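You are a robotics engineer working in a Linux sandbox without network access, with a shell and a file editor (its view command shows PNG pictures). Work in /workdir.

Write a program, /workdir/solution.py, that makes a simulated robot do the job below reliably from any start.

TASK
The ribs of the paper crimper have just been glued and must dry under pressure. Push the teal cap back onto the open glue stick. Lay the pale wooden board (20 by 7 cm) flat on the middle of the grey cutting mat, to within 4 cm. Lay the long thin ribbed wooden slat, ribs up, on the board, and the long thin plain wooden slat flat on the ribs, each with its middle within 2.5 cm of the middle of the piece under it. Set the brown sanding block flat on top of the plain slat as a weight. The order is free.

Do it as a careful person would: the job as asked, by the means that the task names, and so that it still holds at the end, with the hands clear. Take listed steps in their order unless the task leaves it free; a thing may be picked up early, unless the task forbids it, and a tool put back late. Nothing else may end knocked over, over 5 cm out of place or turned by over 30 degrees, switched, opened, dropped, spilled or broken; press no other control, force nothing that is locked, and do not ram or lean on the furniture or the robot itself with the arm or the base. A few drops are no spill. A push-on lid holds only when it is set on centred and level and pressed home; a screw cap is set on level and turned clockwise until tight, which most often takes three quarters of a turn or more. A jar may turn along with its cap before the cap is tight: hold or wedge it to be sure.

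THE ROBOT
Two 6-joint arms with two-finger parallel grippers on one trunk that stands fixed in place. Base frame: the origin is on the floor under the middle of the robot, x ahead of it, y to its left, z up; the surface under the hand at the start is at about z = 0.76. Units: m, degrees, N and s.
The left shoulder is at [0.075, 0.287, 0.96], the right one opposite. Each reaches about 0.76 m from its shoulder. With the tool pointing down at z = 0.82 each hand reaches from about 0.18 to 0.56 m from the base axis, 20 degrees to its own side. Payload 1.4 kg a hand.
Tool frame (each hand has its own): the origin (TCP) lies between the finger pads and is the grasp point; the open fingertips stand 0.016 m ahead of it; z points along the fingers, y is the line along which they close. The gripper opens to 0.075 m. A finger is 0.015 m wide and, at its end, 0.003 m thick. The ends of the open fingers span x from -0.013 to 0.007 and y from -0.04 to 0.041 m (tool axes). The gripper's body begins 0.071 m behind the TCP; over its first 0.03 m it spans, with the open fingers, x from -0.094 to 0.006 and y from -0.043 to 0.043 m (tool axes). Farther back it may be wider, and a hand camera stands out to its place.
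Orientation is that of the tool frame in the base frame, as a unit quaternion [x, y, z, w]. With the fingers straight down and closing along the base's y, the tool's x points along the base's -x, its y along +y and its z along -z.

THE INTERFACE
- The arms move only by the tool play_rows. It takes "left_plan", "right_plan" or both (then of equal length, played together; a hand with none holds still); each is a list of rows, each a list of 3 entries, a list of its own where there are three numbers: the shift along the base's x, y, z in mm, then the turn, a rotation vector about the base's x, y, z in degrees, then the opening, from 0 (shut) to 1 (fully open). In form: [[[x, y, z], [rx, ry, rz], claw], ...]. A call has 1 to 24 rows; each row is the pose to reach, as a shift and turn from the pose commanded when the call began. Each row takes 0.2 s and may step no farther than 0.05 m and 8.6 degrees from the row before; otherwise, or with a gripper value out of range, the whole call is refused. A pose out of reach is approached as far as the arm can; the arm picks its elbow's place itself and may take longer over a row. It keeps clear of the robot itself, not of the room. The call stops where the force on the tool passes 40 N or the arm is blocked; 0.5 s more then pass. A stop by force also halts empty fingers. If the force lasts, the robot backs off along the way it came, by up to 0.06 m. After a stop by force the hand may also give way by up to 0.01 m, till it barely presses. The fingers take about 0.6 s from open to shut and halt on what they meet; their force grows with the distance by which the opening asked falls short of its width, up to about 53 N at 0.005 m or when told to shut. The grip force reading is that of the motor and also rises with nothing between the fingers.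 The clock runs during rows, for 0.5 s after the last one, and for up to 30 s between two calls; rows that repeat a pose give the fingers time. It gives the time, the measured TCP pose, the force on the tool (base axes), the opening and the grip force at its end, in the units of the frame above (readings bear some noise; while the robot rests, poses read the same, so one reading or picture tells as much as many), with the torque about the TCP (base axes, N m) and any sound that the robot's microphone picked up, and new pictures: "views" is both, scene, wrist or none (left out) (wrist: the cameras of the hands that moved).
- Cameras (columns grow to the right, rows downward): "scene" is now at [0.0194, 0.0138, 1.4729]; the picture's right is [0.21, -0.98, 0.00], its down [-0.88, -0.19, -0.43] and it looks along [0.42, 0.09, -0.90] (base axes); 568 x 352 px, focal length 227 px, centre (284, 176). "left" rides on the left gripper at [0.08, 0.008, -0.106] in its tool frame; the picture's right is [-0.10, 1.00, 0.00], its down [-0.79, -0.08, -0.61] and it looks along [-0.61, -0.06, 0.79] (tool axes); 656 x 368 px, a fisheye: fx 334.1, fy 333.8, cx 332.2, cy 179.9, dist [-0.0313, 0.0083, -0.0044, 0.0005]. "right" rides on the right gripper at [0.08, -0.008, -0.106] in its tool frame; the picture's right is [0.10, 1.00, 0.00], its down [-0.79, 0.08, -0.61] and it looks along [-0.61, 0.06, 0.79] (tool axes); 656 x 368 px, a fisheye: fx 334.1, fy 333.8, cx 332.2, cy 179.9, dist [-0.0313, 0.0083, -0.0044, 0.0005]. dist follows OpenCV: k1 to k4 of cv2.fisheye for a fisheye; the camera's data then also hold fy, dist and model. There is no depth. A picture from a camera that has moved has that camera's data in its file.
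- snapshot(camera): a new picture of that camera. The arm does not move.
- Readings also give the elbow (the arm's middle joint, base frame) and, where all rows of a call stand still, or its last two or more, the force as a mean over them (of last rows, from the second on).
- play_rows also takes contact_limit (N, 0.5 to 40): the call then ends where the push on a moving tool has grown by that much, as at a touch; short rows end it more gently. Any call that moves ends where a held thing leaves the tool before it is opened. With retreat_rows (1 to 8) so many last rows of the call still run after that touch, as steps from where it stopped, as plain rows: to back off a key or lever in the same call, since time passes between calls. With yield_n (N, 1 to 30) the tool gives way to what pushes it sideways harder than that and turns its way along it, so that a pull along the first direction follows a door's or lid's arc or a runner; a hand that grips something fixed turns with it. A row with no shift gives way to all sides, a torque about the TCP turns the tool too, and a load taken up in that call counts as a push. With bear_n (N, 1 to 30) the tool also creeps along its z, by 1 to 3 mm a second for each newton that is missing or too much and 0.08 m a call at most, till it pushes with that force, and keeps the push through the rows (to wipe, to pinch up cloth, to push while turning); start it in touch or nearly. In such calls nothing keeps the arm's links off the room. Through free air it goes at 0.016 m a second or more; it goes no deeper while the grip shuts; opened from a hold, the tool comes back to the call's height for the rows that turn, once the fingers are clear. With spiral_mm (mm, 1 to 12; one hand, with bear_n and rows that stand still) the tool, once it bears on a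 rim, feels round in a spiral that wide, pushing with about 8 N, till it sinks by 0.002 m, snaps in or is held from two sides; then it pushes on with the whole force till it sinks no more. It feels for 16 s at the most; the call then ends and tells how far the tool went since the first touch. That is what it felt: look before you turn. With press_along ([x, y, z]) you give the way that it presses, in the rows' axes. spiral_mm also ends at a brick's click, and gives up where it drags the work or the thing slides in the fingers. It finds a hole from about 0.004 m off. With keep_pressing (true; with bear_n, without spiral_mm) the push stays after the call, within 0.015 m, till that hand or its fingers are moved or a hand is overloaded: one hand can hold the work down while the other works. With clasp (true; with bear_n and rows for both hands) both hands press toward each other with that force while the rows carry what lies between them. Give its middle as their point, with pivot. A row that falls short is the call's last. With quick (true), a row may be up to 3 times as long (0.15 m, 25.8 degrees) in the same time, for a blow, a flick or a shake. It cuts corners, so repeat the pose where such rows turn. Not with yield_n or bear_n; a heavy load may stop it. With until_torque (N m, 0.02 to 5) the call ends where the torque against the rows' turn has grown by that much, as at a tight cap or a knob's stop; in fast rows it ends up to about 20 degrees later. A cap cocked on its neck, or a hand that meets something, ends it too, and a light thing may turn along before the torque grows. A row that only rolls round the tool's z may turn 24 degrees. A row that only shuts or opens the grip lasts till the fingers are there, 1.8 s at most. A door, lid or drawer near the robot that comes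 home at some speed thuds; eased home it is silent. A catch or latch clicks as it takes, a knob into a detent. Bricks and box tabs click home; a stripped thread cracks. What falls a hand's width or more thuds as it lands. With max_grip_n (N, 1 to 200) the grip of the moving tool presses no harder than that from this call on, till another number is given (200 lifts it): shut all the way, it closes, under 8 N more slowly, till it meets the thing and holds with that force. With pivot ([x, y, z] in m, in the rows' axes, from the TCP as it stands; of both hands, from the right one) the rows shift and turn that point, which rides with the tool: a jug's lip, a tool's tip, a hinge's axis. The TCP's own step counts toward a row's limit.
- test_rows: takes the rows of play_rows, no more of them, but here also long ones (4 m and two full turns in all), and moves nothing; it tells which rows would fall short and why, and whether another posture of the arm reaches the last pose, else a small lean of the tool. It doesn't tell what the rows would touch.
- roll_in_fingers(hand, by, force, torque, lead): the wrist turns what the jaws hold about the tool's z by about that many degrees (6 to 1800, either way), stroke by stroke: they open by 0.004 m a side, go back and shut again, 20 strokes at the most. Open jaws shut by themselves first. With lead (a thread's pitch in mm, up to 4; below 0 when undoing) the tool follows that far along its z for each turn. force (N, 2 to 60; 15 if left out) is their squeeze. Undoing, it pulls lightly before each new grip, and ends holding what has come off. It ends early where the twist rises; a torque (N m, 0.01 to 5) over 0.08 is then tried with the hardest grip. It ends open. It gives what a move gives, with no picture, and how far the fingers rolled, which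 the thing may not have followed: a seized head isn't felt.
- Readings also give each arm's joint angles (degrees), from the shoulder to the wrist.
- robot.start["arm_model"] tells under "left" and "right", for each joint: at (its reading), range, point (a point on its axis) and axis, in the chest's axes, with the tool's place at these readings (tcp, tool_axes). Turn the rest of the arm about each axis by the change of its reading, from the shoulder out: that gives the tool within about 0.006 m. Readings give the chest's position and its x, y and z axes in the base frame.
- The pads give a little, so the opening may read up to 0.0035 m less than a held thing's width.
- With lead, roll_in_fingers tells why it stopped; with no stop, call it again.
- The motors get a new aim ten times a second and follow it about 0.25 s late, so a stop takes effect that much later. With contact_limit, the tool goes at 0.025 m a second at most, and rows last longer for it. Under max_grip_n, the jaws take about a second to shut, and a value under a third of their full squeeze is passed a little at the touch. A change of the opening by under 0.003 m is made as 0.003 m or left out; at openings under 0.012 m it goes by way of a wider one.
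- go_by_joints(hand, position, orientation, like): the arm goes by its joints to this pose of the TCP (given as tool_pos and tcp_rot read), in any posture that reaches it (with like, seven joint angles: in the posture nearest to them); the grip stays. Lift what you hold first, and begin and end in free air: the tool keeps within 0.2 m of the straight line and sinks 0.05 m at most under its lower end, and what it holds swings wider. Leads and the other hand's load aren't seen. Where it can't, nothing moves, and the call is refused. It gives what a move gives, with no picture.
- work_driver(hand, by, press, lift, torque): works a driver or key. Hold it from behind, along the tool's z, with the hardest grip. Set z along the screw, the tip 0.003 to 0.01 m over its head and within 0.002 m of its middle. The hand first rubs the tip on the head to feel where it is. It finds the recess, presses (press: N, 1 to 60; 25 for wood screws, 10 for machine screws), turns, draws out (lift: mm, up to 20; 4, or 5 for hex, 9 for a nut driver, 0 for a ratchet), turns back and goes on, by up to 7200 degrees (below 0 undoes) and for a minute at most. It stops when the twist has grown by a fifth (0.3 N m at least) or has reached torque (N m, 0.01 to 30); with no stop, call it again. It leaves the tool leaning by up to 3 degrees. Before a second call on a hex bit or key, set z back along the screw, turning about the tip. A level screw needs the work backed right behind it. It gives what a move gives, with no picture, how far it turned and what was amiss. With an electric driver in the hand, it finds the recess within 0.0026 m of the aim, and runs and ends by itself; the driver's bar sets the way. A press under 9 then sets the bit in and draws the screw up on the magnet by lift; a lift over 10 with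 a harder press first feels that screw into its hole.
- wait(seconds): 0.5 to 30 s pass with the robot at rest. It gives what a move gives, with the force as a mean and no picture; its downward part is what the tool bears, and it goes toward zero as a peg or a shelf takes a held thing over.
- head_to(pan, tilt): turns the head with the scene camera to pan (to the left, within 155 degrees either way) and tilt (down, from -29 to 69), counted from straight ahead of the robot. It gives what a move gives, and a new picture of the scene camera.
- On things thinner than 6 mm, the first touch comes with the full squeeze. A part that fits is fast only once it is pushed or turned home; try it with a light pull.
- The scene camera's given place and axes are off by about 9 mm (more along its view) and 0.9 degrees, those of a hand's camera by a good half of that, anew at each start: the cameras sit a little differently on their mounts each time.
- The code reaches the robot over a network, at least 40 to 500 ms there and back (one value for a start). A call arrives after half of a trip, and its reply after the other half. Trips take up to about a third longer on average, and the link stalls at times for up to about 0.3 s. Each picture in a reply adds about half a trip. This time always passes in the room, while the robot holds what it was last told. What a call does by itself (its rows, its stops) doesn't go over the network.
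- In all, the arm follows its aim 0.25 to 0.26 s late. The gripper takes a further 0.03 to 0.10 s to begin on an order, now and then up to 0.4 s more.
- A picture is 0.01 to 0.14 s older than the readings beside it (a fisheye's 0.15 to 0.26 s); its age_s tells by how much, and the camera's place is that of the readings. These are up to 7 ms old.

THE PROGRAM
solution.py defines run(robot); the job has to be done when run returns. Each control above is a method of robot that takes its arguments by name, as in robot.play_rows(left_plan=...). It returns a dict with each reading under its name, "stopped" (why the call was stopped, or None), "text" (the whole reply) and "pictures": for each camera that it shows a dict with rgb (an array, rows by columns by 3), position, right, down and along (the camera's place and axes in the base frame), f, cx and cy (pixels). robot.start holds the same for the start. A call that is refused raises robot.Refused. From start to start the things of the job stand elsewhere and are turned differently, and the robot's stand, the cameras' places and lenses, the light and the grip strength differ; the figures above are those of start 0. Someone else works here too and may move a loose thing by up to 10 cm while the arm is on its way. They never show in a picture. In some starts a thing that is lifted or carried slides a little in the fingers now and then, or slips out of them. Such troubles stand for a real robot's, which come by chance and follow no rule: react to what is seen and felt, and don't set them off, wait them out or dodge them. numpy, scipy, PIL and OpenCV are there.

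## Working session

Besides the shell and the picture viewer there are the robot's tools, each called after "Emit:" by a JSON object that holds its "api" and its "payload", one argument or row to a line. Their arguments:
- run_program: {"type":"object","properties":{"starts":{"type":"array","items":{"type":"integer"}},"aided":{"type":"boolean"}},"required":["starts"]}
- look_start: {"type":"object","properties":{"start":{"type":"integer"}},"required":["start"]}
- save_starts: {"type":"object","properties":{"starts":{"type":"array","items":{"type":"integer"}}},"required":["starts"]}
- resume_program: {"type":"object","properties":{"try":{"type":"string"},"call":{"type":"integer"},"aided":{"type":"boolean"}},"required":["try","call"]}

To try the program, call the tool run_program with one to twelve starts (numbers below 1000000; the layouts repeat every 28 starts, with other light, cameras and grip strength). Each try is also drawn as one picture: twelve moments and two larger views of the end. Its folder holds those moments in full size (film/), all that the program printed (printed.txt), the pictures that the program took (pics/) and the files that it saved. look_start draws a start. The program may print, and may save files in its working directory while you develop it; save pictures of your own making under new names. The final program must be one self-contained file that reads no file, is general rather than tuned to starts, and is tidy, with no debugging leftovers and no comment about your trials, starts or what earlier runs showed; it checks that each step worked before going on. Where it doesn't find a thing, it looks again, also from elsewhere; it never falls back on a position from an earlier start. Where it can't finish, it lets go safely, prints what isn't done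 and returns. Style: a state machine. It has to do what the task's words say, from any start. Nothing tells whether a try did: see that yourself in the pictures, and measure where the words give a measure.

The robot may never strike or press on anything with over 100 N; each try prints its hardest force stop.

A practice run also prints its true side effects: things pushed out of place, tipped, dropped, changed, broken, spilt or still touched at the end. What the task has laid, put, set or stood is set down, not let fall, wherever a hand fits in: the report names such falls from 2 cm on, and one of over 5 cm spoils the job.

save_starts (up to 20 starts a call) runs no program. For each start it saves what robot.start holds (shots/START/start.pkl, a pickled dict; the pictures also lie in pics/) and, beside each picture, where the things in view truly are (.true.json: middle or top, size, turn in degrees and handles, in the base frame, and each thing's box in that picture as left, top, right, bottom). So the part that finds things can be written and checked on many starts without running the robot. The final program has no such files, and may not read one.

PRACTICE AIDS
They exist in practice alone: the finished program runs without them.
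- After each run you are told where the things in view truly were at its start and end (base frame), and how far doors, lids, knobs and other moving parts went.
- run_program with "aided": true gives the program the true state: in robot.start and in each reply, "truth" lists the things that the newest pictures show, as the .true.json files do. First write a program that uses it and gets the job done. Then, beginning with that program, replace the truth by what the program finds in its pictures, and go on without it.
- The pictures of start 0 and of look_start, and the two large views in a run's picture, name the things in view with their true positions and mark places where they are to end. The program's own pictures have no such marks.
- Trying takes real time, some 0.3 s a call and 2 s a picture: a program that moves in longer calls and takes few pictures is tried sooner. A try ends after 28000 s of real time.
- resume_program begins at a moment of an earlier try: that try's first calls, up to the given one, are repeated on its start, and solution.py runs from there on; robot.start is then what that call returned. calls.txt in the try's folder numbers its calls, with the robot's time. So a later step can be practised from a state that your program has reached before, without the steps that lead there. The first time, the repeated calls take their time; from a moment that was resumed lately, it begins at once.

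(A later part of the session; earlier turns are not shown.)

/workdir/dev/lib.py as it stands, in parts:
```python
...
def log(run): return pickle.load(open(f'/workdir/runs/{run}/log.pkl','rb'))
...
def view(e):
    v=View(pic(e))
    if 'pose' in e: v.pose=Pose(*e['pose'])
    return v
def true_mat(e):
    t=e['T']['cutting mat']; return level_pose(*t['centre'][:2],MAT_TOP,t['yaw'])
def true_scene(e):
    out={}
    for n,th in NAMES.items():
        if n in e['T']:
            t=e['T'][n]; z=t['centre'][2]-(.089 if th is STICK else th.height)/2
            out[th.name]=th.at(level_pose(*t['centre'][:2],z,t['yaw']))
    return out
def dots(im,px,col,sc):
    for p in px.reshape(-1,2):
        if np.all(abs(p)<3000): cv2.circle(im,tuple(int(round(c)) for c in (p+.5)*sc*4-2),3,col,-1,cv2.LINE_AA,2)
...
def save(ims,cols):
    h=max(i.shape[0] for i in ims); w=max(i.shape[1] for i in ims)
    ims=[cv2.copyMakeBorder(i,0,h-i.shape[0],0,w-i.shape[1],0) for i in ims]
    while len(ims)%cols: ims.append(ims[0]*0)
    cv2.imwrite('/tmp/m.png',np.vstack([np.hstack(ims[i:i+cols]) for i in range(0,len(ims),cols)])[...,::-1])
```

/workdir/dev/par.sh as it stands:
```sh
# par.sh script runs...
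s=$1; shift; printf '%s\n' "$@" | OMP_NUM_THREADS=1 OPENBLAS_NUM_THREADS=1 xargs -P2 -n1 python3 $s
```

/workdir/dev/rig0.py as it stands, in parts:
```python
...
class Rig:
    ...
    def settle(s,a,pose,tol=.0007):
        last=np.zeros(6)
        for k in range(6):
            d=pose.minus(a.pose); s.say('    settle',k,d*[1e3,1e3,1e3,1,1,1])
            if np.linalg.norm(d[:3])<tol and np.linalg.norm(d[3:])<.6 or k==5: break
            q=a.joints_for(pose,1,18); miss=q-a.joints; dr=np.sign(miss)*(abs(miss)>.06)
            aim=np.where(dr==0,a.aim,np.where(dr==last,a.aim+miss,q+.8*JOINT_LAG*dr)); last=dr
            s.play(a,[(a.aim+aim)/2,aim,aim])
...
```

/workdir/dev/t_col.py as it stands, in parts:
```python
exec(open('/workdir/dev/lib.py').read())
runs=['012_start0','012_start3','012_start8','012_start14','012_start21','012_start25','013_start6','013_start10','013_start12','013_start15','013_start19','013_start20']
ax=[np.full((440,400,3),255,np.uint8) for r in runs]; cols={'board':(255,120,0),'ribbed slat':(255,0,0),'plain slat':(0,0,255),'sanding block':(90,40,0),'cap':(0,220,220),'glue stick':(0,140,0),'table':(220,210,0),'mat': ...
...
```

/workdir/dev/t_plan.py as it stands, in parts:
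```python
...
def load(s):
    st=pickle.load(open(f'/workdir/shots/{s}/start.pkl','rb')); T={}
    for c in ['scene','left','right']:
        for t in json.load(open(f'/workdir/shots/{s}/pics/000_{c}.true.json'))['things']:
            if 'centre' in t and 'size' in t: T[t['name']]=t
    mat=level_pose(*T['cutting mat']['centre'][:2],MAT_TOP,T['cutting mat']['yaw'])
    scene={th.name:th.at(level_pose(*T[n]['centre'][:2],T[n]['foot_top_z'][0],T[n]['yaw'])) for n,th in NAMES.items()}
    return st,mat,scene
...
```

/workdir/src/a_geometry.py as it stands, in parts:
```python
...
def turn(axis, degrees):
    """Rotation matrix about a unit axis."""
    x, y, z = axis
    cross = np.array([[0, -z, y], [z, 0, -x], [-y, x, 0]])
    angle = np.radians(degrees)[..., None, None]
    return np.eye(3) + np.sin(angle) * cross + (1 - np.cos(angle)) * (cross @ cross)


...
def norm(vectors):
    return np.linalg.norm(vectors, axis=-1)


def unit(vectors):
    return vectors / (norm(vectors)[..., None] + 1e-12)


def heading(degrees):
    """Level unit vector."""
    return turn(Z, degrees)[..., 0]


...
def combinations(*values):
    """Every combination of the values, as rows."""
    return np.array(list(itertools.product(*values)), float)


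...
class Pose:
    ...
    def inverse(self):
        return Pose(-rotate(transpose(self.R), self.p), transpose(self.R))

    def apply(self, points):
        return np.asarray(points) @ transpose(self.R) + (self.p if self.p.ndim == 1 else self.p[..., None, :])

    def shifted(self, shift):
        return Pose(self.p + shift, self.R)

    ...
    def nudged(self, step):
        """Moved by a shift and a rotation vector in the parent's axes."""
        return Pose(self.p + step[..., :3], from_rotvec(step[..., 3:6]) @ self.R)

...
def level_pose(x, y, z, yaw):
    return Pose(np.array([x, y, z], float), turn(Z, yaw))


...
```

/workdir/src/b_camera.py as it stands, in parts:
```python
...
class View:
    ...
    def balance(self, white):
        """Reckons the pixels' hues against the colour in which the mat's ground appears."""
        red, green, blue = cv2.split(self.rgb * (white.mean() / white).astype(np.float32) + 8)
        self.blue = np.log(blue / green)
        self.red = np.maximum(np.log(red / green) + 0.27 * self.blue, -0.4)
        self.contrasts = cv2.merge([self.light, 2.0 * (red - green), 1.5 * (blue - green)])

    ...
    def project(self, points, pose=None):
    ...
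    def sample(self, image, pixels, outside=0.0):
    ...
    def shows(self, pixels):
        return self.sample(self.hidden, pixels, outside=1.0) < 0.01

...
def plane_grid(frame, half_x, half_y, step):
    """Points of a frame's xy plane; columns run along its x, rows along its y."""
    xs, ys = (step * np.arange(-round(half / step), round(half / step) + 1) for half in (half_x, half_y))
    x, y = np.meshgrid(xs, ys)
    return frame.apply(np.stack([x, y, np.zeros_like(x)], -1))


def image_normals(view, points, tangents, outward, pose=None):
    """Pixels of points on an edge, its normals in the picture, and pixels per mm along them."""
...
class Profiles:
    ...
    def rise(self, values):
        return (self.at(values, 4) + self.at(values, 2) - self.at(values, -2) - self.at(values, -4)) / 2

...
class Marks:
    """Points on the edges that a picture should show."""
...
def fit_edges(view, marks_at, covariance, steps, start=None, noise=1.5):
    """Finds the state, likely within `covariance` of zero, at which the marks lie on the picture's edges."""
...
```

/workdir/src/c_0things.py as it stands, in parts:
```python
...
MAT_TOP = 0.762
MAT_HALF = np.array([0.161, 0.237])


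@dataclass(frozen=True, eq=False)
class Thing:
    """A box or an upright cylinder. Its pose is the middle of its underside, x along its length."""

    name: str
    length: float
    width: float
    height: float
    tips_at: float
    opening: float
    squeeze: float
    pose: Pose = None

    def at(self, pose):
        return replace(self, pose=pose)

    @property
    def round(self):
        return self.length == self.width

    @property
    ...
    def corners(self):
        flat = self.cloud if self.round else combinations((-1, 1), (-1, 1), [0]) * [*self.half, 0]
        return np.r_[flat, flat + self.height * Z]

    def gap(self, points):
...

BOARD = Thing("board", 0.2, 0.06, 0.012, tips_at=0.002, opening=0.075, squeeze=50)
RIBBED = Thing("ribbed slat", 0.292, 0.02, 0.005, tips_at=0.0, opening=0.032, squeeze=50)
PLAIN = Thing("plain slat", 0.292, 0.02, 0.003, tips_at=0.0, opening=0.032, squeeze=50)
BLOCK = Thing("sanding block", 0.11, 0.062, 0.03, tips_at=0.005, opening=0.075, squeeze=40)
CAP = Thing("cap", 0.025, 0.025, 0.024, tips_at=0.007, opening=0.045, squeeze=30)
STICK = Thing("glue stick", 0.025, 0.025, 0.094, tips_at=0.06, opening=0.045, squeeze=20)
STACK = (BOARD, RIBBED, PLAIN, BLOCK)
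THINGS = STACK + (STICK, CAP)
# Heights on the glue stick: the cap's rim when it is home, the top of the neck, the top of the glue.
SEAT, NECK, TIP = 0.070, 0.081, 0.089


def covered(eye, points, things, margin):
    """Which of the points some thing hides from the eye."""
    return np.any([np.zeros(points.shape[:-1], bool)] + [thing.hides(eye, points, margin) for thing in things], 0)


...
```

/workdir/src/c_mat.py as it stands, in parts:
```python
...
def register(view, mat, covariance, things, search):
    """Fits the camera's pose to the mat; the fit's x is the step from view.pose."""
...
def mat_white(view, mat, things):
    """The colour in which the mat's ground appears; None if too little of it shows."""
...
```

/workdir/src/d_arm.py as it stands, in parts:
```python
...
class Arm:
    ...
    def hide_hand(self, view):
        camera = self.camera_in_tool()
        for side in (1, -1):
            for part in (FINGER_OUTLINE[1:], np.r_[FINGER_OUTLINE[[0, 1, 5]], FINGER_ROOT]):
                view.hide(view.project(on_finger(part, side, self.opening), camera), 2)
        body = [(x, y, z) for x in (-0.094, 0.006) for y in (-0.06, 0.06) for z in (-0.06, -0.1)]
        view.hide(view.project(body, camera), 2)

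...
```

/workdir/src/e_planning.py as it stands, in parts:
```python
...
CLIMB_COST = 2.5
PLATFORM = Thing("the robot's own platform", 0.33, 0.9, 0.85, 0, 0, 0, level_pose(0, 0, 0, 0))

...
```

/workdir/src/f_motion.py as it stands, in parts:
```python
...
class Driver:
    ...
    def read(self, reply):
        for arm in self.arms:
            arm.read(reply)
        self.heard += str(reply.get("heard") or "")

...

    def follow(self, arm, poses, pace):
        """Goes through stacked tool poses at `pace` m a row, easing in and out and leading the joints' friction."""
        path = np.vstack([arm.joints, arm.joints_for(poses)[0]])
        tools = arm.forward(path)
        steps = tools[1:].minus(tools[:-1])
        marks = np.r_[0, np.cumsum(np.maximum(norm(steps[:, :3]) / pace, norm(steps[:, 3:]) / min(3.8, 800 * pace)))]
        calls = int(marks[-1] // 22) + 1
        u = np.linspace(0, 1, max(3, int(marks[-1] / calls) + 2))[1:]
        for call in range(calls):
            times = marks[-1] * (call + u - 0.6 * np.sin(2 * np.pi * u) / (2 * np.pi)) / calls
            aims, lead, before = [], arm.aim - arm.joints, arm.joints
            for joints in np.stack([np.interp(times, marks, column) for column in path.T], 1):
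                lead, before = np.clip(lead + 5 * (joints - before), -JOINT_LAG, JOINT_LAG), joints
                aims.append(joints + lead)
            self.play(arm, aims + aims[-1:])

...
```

View /tmp/m.png

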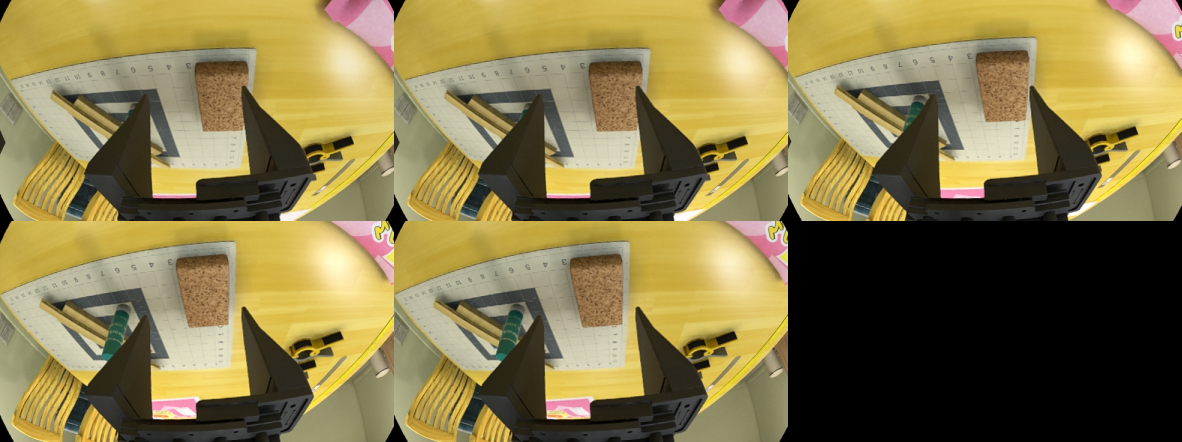

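```bash
cd /workdir && python3 - <<'E'
s=open('src/f_motion.py').read()
s=s.replace('''        marks = np.r_[0, np.cumsum(np.maximum(norm(steps[:, :3]) / pace, norm(steps[:, 3:]) / min(3.8, 800 * pace)))]
''','''        turns = np.maximum(norm(steps[:, 3:]), 0.7 * abs(np.diff(path, axis=0)).max(1))
        marks = np.r_[0, np.cumsum(np.maximum(norm(steps[:, :3]) / pace, turns / min(3.8, 800 * pace)))]
''')
s=s.replace('''    def follow(self''','''    def settle(self):
        """Waits till the arms are at rest, since pictures are older than the readings."""
        for _ in range(4):
            before = [arm.joints for arm in self.arms]
            self.read(self.robot.wait(seconds=0.5))
            if all(abs(arm.joints - joints).max() < 0.3 for arm, joints in zip(self.arms, before)):
                break

    def follow(self''')
open('src/f_motion.py','w').write(s)

s=open('src/c_0things.py').read()
s=s.replace('''MAT_HALF = np.array([0.161, 0.237])
''','''MAT_HALF = np.array([0.161, 0.237])
# Hues: redness and its spread, blueness and its spread.
WOOD, RIBS, CORK = (0.01, 0.04, -0.33, 0.09), (0.06, 0.06, -0.41, 0.11), (0.22, 0.065, -0.32, 0.16)
TEAL, PURPLE = (-0.4, 0.16, 0.0, 0.25), (0.4, 0.16, 0.55, 0.19)
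''')
s=s.replace('''    tips_at: float
    opening: float
    squeeze: float
    pose: Pose = None
''','''    hue: tuple = None
    tips_at: float = 0.0
    opening: float = 0.0
    squeeze: float = 0.0
    pose: Pose = None
''')
s=s.replace('''        flat = self.cloud if self.round else combinations((-1, 1), (-1, 1), [0]) * [*self.half, 0]
        return np.r_[flat, flat + self.height * Z]
''','''        """Those of the underside, counterclockwise."""
        if self.round:
            return heading(np.arange(0, 360, 12)) * self.width / 2
        return np.array([(1, 1, 0), (-1, 1, 0), (-1, -1, 0), (1, -1, 0)]) * [*self.half, 0]
''')
s=s.replace("0.2, 0.06, 0.012, tips","0.2, 0.06, 0.012, WOOD, tips").replace("0.292, 0.02, 0.005, tips","0.292, 0.02, 0.005, RIBS, tips").replace("0.292, 0.02, 0.003, tips","0.292, 0.02, 0.003, WOOD, tips")
s=s.replace("0.11, 0.062, 0.03, tips","0.11, 0.062, 0.03, CORK, tips").replace("0.025, 0.025, 0.024, tips","0.025, 0.025, 0.024, TEAL, tips")
s=s.replace('''STICK = Thing("glue stick", 0.025, 0.025, 0.094, tips_at=0.06, opening=0.045, squeeze=20)
''','''STICK = Thing("glue stick", 0.025, 0.025, 0.094, TEAL, tips_at=0.06, opening=0.045, squeeze=20)
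''')
s=s.replace('''SEAT, NECK, TIP = 0.070, 0.081, 0.089
''','''SEAT, NECK, TIP = 0.070, 0.081, 0.089
OPEN_STICK = replace(STICK, height=TIP, hue=PURPLE)
''')
open('src/c_0things.py','w').write(s)
s=open('src/e_planning.py').read()
s=s.replace('0.33, 0.9, 0.85, 0, 0, 0, level_pose(0, 0, 0, 0))','0.33, 0.9, 0.85, pose=level_pose(0, 0, 0, 0))')
open('src/e_planning.py','w').write(s)
E
cat > src/g_0finding.py <<'E'
# ---------------------------------------------------------------- finding things

STICK_FOOT, LABEL_TOP, GLUE_WIDTH, SLAT_BODY = 0.009, 0.066, 0.018, 0.003
HUES = (WOOD, CORK, TEAL, PURPLE)


def coloured_parts(thing):
    """The parts of a thing that have one hue, each with the height of its underside."""
    if thing.hue is PURPLE:
        return [(replace(thing, height=LABEL_TOP - STICK_FOOT, hue=TEAL), STICK_FOOT),
                (replace(thing, length=GLUE_WIDTH, width=GLUE_WIDTH, height=TIP - NECK), NECK)]
    if thing.name == STICK.name:
        return [(replace(thing, height=thing.height - STICK_FOOT), STICK_FOOT)]
    return [(replace(thing, height=SLAT_BODY, hue=WOOD) if thing.hue is RIBS else thing, 0.0)]


def outline(thing, eye):
    """Marks on the edges that show from the eye, in the thing's frame: points, tangents, weights, hues."""
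    marks = []
    for part, base in coloured_parts(thing):
        corners, up = part.corners + base * Z, part.height * Z
        sides = np.roll(corners, -1, 0) - corners
        facing = (np.cross(sides, Z) * (eye - corners)).sum(1) > 0
        edges = []
        for corner, side, faces, faced in zip(corners, sides, facing, np.roll(facing, 1)):
            if faces and part.height > 0.004:
                edges.append((corner, side, 0.45 if part.hue is WOOD else 1))
            if part.hue is WOOD or not (faces or part.hue is TEAL and thing.hue is PURPLE):
                edges.append((corner + up, side, 1))
            if faces != faced and part.height > 0.015:
                edges.append((corner + up * faces, up * (-1) ** int(faces), 1))
        for start, edge, weight in edges:
            count = max(1, round(norm(edge) / (0.008 if norm(edge) > 0.15 else 0.004)))
            marks += [(start + edge * (k + 0.5) / count, unit(edge), weight, HUES.index(part.hue)) for k in range(count)]
    return tuple(np.array(column) for column in zip(*marks))


def fit_thing(view, thing, pose_at, spreads, others):
    """Fits a thing's outline; pose_at gives its pose for a state whose numbers have these spreads."""
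    eye = view.pose.p

    def marks_at(x, radius):
        pose = pose_at(x)
        local, tangents, weights, hues = outline(thing, pose.inverse().apply(eye))
        points, tangents = pose.apply(local), tangents @ pose.R.T
        pixels, normals, _ = image_normals(view, points, tangents, unit(np.cross(points - eye, tangents)))
        usable = view.shows(pixels) & ~covered(eye, points, others, 0.003)

        def respond(scan):
            contrasts = scan.read(view.contrasts)
            strength = norm(scan.rise(contrasts)) / (np.percentile(contrasts[..., 0], 75, axis=1, keepdims=True) + 30)
            response = np.zeros_like(strength)
            for k in np.unique(hues[usable]):
                if HUES[k] is WOOD:
                    gate = scan.at(scan.read(view.blue), -4) < -0.12
                else:
                    likeness = scan.read(view.likeness(HUES[k]))
                    gate = np.clip((scan.at(likeness, -4) - scan.at(likeness, 4)) / 0.3, 0, 1)
                response = np.where(hues[usable, None] == k, np.sqrt(gate * strength / 0.06), response)
            return response

        return Marks(lambda y: view.project(pose_at(y).apply(local[usable])), normals[usable], respond, weights[usable])

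    return fit_edges(view, marks_at, np.diag(np.square(spreads)), 1e-2 * np.array(spreads))


def slid(thing, x):
    """A lying thing's pose after a shift along and across itself and a turn."""
    return thing.pose @ level_pose(x[0], x[1], 0, x[2])


def fit_lying(view, thing, others, spread=0.004):
    turn_spread = 1e-3 if thing.round else np.degrees(spread / (thing.length / 2))
    return fit_thing(view, thing, lambda x: slid(thing, x), (spread * (2 if thing.length > 0.25 else 1), spread, turn_spread), others)


def hue_share(view, thing, others):
    """How much of a thing's top shows, and how much of that has its hue."""
    points = thing.pose.apply(thing.cloud * [0.9 if thing.length > 0.25 else 0.6, 0.6, 0] + thing.height * Z)
    pixels = view.project(points)
    shown = view.shows(pixels) & ~covered(view.pose.p, points, others, 0.003)
    return shown.mean(), view.sample(view.likeness(thing.hue), pixels[shown]).mean() if shown.any() else 0.0


def candidates(view, thing, middle, reach, others, step=0.003):
    """The likeliest places of a thing within reach of the middle, by its hue and shape."""
    half = thing.length / 2 + 0.018
    layers = [(part.hue, base + part.height * share) for part, base in coloured_parts(thing) for share in (0.3, 0.6, 0.9)]
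    evidence = 0
    for hue, height in layers if thing.round else [(thing.hue, 0.7 * thing.height)]:
        points = plane_grid(level_pose(*middle[:2], MAT_TOP + height, 0), reach + half, reach + half, step)
        pixels = view.project(points)
        shown = view.shows(pixels) & ~covered(view.pose.p, points, others, 0.002)
        evidence = evidence + (view.sample(view.likeness(hue), pixels) - np.float32(0.3)) * shown
    scores, yaws = [], [0] if thing.round else np.arange(0, 180, np.degrees(0.008 / half))
    for yaw in yaws:
        gap = thing.at(level_pose(0, 0, 0, yaw)).gap(plane_grid(level_pose(0, 0, 0, 0), half, half, step))
        inside, around = gap < -(0.005 if thing.round else 0.002), (gap > 0.004) & (gap < 0.016)
        template = inside / inside.sum() - (0.3 if thing.round else 0.7) * around / around.sum()
        scores.append(cv2.matchTemplate(evidence, template.astype(np.float32), cv2.TM_CCORR))
    scores, turned = np.max(scores, 0), np.argmax(scores, 0)
    margin = len(template) // 2
    places, found = points[margin:-margin, margin:-margin], []
    for _ in range(4):
        best = np.unravel_index(scores.argmax(), scores.shape)
        found.append(thing.at(level_pose(*places[best][:2], MAT_TOP, yaws[turned[best]])))
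        scores[found[-1].gap(places) < 0.005] = -np.inf
    return found


E
cat > dev/t_fit.py <<'E'
exec(open('/workdir/dev/lib.py').read())
def prep(e,white):
    v=view(e); sc=true_scene(e); mat=true_mat(e)
    if e['capped']: sc.pop('cap',None)
    else: sc['glue stick']=OPEN_STICK.at(sc['glue stick'].pose)
    for n,t in sc.items():
        if not(e.get('held') and e['held'][0]==n):
            z=np.array([.76,.762,.774,.779,.782]); sc[n]=t.at(Pose(np.r_[t.pose.p[:2],z[abs(z-t.bottom+1e-5).argmin()]],t.pose.R))
    if e['cam']=='scene': cov=np.diag(np.array([.01]*3+[1]*3)**2)
    else:
        a=Arm.__new__(Arm); a.opening=e['opening']; a.camera_in_tool=lambda:Pose(*e['mount']); a.hide_hand(v); cov=np.diag(np.array([.001]*3+[.3]*3)**2)
    f=register(v,mat,cov,list(sc.values()),e['cam']=='scene')
    if f.share<.85 or f.expected<25: return None,sc,mat
    v.pose=v.pose.nudged(f.x); w=mat_white(v,mat,list(sc.values()))
    if w is not None: white[e['cam']]=w
    v.balance(white.get(e['cam'],np.ones(3))); return v,sc,mat
if __name__=='__main__':
  run=sys.argv[1]; white={}; R=[]; rng=np.random.default_rng(0)
  for k,e in enumerate(log(run)[:52]):
    v,sc,mat=prep(e,white)
    if v is None: continue
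    for n,t in sc.items():
        if e.get('held') and e['held'][0]==n: continue
        oth=[o for o in sc.values() if o is not t]; g=t.at(slid(t,rng.normal(size=3)*[.002,.002,0 if t.round else .7]))
        f=fit_lying(v,g,oth); d=t.pose.inverse()@slid(g,f.x); sd=np.sqrt(np.diag(np.linalg.inv(f.information+np.diag([1e3,1e3,.01]))))
        R.append(dict(run=run,k=k,cam=e['cam'],tag=e['tag'],name=n+('O' if t.hue is PURPLE else ''),share=f.share,n=f.expected,err=np.r_[d.p[:2]*1e3,d.yaw],sd=sd*[1e3,1e3,1],dist=norm(v.pose.p-t.pose.p),z=t.bottom,hue=hue_share(v,t,oth)))
  pickle.dump(R,open(f'/tmp/fit_{run}.pkl','wb'))
E
cat > dev/s_fit.py <<'E'
import pickle,glob,numpy as np
np.set_printoptions(precision=2,suppress=True,linewidth=200)
R=sum([pickle.load(open(f,'rb')) for f in glob.glob('/tmp/fit_*.pkl')],[])
for n in sorted({r['name'] for r in R}):
  for lab,c in (('scene',lambda r:r['cam']=='scene'),('<.22',lambda r:r['dist']<.22),('<.35',lambda r:.22<=r['dist']<.35),('far',lambda r:r['dist']>=.35 and r['cam']!='scene')):
   for st in (0,1):
    S=[r for r in R if r['name']==n and c(r) and r['n']>=20 and (r['z']>.77)==st]
    if len(S)<3: continue
    sh=np.array([r['share'] for r in S]); E=np.array([np.where(r['sd']<[3,2,1.5],abs(r['err']),np.nan) for r in S]); H=np.array([r['hue'][1] for r in S if r['hue'][0]>.3] or [9])
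    with np.testing.suppress_warnings() as w:
        w.filter(RuntimeWarning); print(f'{n[:11]:11s}{"*" if st else " "}{lab:5s} n{len(S):4d} share',np.percentile(sh,[1,10,50]),'hue',np.percentile(H,[1,10,50]),'err50',np.nanpercentile(E,50,0).round(1),'95',np.nanpercentile(E,95,0).round(1))
E
time sh dev/par.sh dev/t_fit.py $(cd runs; ls -d 012* 013*) && python3 dev/s_fit.py
```

```text
board       scene n  61 share [0.73 0.82 0.9 ] hue [1. 1. 1.] err50 [0.4 0.6 0.3] 95 [1.3 1.2 0.7]
board       <.22  n 118 share [0.93 0.96 1.  ] hue [0.92 0.97 1.  ] err50 [0.3 0.4 0.3] 95 [0.9 1.  0.6]
board       <.35  n 291 share [0.85 0.94 0.99] hue [0.84 0.96 1.  ] err50 [0.3 0.4 0.3] 95 [0.9 1.1 0.6]
board       far   n 154 share [0.75 0.89 0.97] hue [0.24 0.88 1.  ] err50 [0.5 0.5 0.3] 95 [1.1 1.1 0.5]
cap         scene n  40 share [0.81 1.   1.  ] hue [1. 1. 1.] err50 [0.6 0.3 nan] 95 [1.6 1.1 nan]
cap         <.22  n  34 share [0.9  0.98 1.  ] hue [0.71 0.89 1.  ] err50 [0.6 0.2 nan] 95 [1.  0.7 nan]
cap         <.35  n  83 share [0.92 0.93 1.  ] hue [1. 1. 1.] err50 [0.3 0.3 nan] 95 [ 1.  1. nan]
cap         far   n  22 share [0.98 1.   1.  ] hue [1. 1. 1.] err50 [0.2 0.6 nan] 95 [0.9 0.9 nan]
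glue stick  scene n  19 share [0.81 0.83 0.9 ] hue [1. 1. 1.] err50 [0.6 0.9 nan] 95 [1.8 2.2 nan]
glue stick  <.22  n 120 share [0.38 0.57 0.78] hue [0.36 0.86 1.  ] err50 [5.2 2.7 nan] 95 [9.1 7.4 nan]
glue stick  <.35  n 219 share [0.5  0.74 0.79] hue [0.29 0.9  1.  ] err50 [2.7 1.5 nan] 95 [9.3 7.3 nan]
glue stick  far   n  29 share [0.67 0.78 0.79] hue [0.76 0.98 1.  ] err50 [5.7 4.6 nan] 95 [9.9 8.1 nan]
glue stickO scene n  42 share [0.73 0.77 0.89] hue [0.38 0.42 0.69] err50 [1.7 2.2 nan] 95 [3.8 4.3 nan]
glue stickO <.22  n  29 share [0.47 0.66 0.8 ] hue [0.3  0.42 0.65] err50 [0.6 0.7 nan] 95 [6.3 5.9 nan]
glue stickO <.35  n 129 share [0.54 0.62 0.75] hue [0.34 0.48 0.72] err50 [0.7 1.  nan] 95 [6.3 8.1 nan]
glue stickO far   n  41 share [0.6  0.68 0.78] hue [0.24 0.52 0.68] err50 [0.6 0.4 nan] 95 [5.7 5.4 nan]
plain slat  scene n  52 share [0.71 0.83 1.  ] hue [0.81 0.95 1.  ] err50 [1.  0.4 0.1] 95 [1.8 0.8 0.3]
plain slat *scene n   9 share [0.76 0.81 0.9 ] hue [0.96 0.96 0.96] err50 [1.5 0.4 0.2] 95 [6.8 0.7 0.3]
plain slat  <.22  n  17 share [0.76 0.8  0.9 ] hue [0.9  0.91 0.99] err50 [0.4 0.5 0.1] 95 [9.3 1.1 0.3]
plain slat *<.22  n  24 share [0.64 0.73 0.95] hue [0.87 0.92 1.  ] err50 [0.4 0.5 0.1] 95 [1.2 0.9 0.5]
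plain slat  <.35  n 130 share [0.52 0.78 0.92] hue [0.94 0.99 1.  ] err50 [0.7 0.5 0.1] 95 [1.7 1.7 0.7]
plain slat *<.35  n  52 share [0.57 0.64 0.96] hue [0.86 0.98 1.  ] err50 [0.7 0.5 0.2] 95 [2.6 1.4 0.6]
plain slat  far   n 173 share [0.37 0.55 0.91] hue [0.7  0.94 1.  ] err50 [0.8 0.7 0.2] 95 [3.6 7.8 0.7]
plain slat *far   n   7 share [0.7  0.7  0.72] hue [0.97 0.97 0.98] err50 [0.4 0.9 0.2] 95 [ 0.9 11.9  1. ]
ribbed slat scene n  43 share [0.77 0.89 0.99] hue [0.67 0.81 0.86] err50 [1.7 1.2 0.1] 95 [16.2  2.2  0.5]
ribbed slat*scene n   9 share [0.72 0.72 0.72] hue [0.89 0.89 0.92] err50 [0.7 0.8 0.3] 95 [0.8 1.1 0.6]
ribbed slat <.22  n  12 share [0.49 0.52 0.56] hue [0.49 0.53 0.72] err50 [0.5 1.5 0.2] 95 [18.1  2.5  0.5]
ribbed slat*<.22  n  13 share [0.09 0.52 0.57] hue [0.55 0.64 0.73] err50 [0.3 1.8 0.2] 95 [1.5 9.5 0.7]
ribbed slat <.35  n  79 share [0.54 0.59 0.78] hue [0.53 0.71 0.88] err50 [0.6 1.  0.3] 95 [17.7  3.5  0.8]
ribbed slat*<.35  n  65 share [0.44 0.56 0.66] hue [0.65 0.8  0.89] err50 [0.6 1.4 0.3] 95 [3.5 5.4 0.9]
ribbed slat far   n 226 share [0.47 0.53 0.65] hue [0.42 0.69 0.83] err50 [0.9 1.  0.3] 95 [4.7 4.4 1.8]
ribbed slat*far   n  11 share [0.67 0.67 0.82] hue [0.85 0.92 0.95] err50 [0.6 0.5 0.2] 95 [0.8 3.1 0.6]
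sanding blo scene n  52 share [0.73 0.92 0.99] hue [0.85 0.89 0.92] err50 [0.6 0.5 0.7] 95 [1.6 1.8 1.4]
sanding blo*scene n   9 share [0.76 0.77 0.94] hue [0.89 0.9  0.91] err50 [0.6 1.  0.2] 95 [1.1 2.9 1.3]
sanding blo <.22  n  79 share [0.42 0.48 0.55] hue [0.7  0.76 0.87] err50 [2.7 1.4 0.3] 95 [5.4 3.4 1.8]
sanding blo*<.22  n   9 share [0.45 0.46 0.53] hue [0.93 0.94 0.98] err50 [3.7 1.2 0.2] 95 [4.3 1.5 0.4]
sanding blo <.35  n 301 share [0.45 0.53 0.64] hue [0.57 0.73 0.86] err50 [2.  1.1 0.3] 95 [4.2 3.3 2.3]
sanding blo*<.35  n   9 share [0.54 0.55 0.65] hue [0.83 0.87 0.91] err50 [2.1 0.1 0.1] 95 [3.5 1.1 0.9]
sanding blo far   n 232 share [0.48 0.55 0.72] hue [0.45 0.71 0.87] err50 [2.3 1.3 0.3] 95 [3.6 2.8 2.6]
real	2m33.803s
user	4m49.249s
sys	0m12.623s
```

```bash
cd /workdir && cat > dev/v_fit.py <<'E'
# v_fit.py name cols size run:k,k ...   blue = truth outline, red = fit
import sys; A=sys.argv[1:]; __name__='x'
exec(open('/workdir/dev/t_fit.py').read())
ims=[]; S=int(A[2])
for spec in A[3:]:
    run,ks=spec.split(':'); L=log(run)
    for k in map(int,ks.split(',')):
        e=L[k]; v,sc,mat=prep(e,{}); t=next(t for n,t in sc.items() if n.startswith(A[0])); oth=[o for o in sc.values() if o is not t]
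        f=fit_lying(v,t,oth); P=[v.project(p.apply(outline(t,p.inverse().apply(v.pose.p))[0])) for p in (t.pose,slid(t,f.x))]
        q=P[0][v.shows(P[0])]; c=(q.min(0)+q.max(0))/2; r=np.ptp(q,axis=0).max()/2+8; z=S/2/r
        im=cv2.warpAffine(pic(e)['rgb'],np.array([[z,0,S/2-z*c[0]],[0,z,S/2-z*c[1]]]),(S,S),flags=cv2.INTER_CUBIC)
        for p,col in zip(P,((0,0,255),(255,0,0))): dots(im,(p-c)*z+S/2,col,1)
        cv2.putText(im,f'{run[4:]}:{k} {f.agreeing}/{f.expected} {(f.x*[1e3,1e3,1]).round(1)}',(3,14),0,.45,(255,0,255)); ims.append(im)
save(ims,int(A[1]))
E
python3 dev/v_fit.py glue 4 480 012_start25:4,11,14 012_start0:9 && cp /tmp/m.png /tmp/a.png && python3 dev/v_fit.py sand 4 480 012_start25:33,42 012_start0:35 012_start14:35 && cp /tmp/m.png /tmp/b.png && python3 dev/v_fit.py rib 4 480 012_start25:28,33,35 012_start0:21 && python3 -c "
import cv2,numpy as np
cv2.imwrite('/tmp/m.png',np.vstack([cv2.imread(f'/tmp/{n}.png') for n in 'abm']))"
```

```text
(no output)
```

View /tmp/m.png

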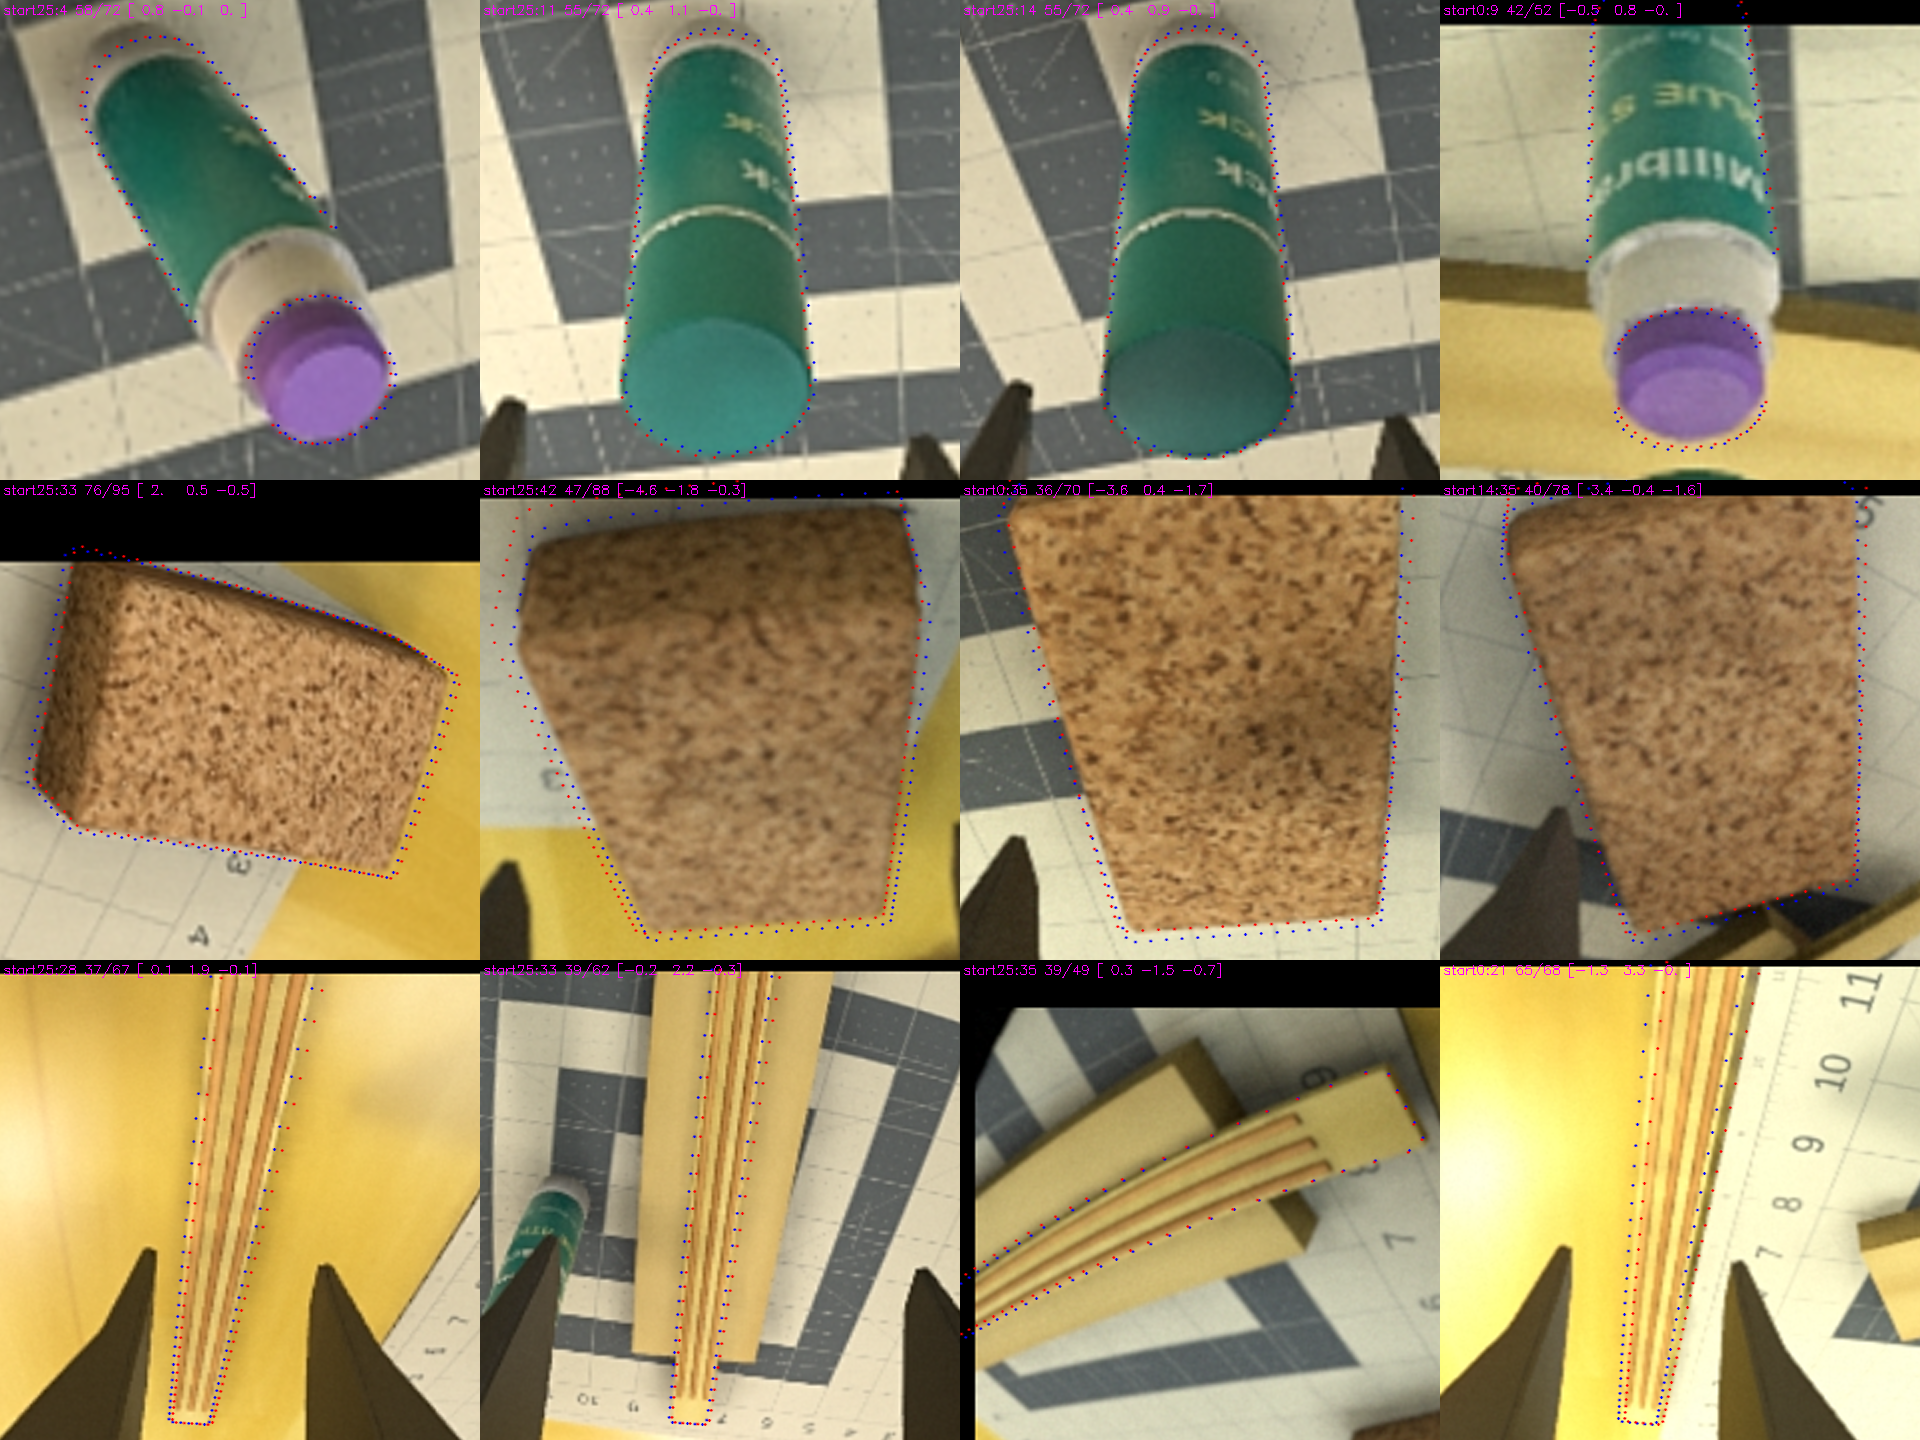

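```bash
cd /workdir && python3 - <<'E'
__name__='x'
exec(open('/workdir/dev/t_fit.py').read())
ims=[]
for run,k in (('012_start25',33),('012_start25',35),('012_start0',27),('012_start14',25),('012_start14',21),('012_start14',2),('012_start0',2)):
    e=log(run)[k]; v,sc,mat=prep(e,{}); t=sc['ribbed slat']
    px=v.project(plane_grid(t.pose.shifted(.004*Z),.16,.016,.00025)); im=v.sample(v.rgb,px).astype(np.uint8)
    red=v.sample(v.red,px); ok=v.shows(px); 
    r=np.repeat(np.clip(red*900+80,0,255).astype(np.uint8)[...,None],3,2)
    for x in (-146,-120,120,146): im[:12,640+4*x]=(0,0,255)
    for y in (-10,-6.5,0,6.5,10): im[int(64+4*y),:12]=(0,0,255);im[int(64+4*y),630:650]=(0,0,255)
    ims.append(np.hstack([im,cv2.resize(r,None,fx=.5,fy=1)]))
save(ims,1)
# stick profile along the near generator
for run,k in (('012_start25',11),('012_start25',14),('012_start0',12),('012_start25',4),('012_start14',9),('012_start3',9)):
    e=log(run)[k]; v,sc,mat=prep(e,{}); t=sc['glue stick']; d=unit((v.pose.p-t.pose.p)*[1,1,0]); z=np.arange(0,.075,.0005)
    px=v.project(t.pose.p+d*.0125+z[:,None]*Z); L=v.sample(v.likeness(TEAL),px)>.5; print(run,k,z[1:][L[1:]!=L[:-1]])
E
```

```text
012_start25 11 [0.017]
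012_start25 14 [0.017 0.071 0.072]
012_start0 12 [0.015]
012_start25 4 [0.016 0.07 ]
012_start14 9 [0.015 0.07 ]
012_start3 9 [0.022 0.057 0.059 0.07 ]
```

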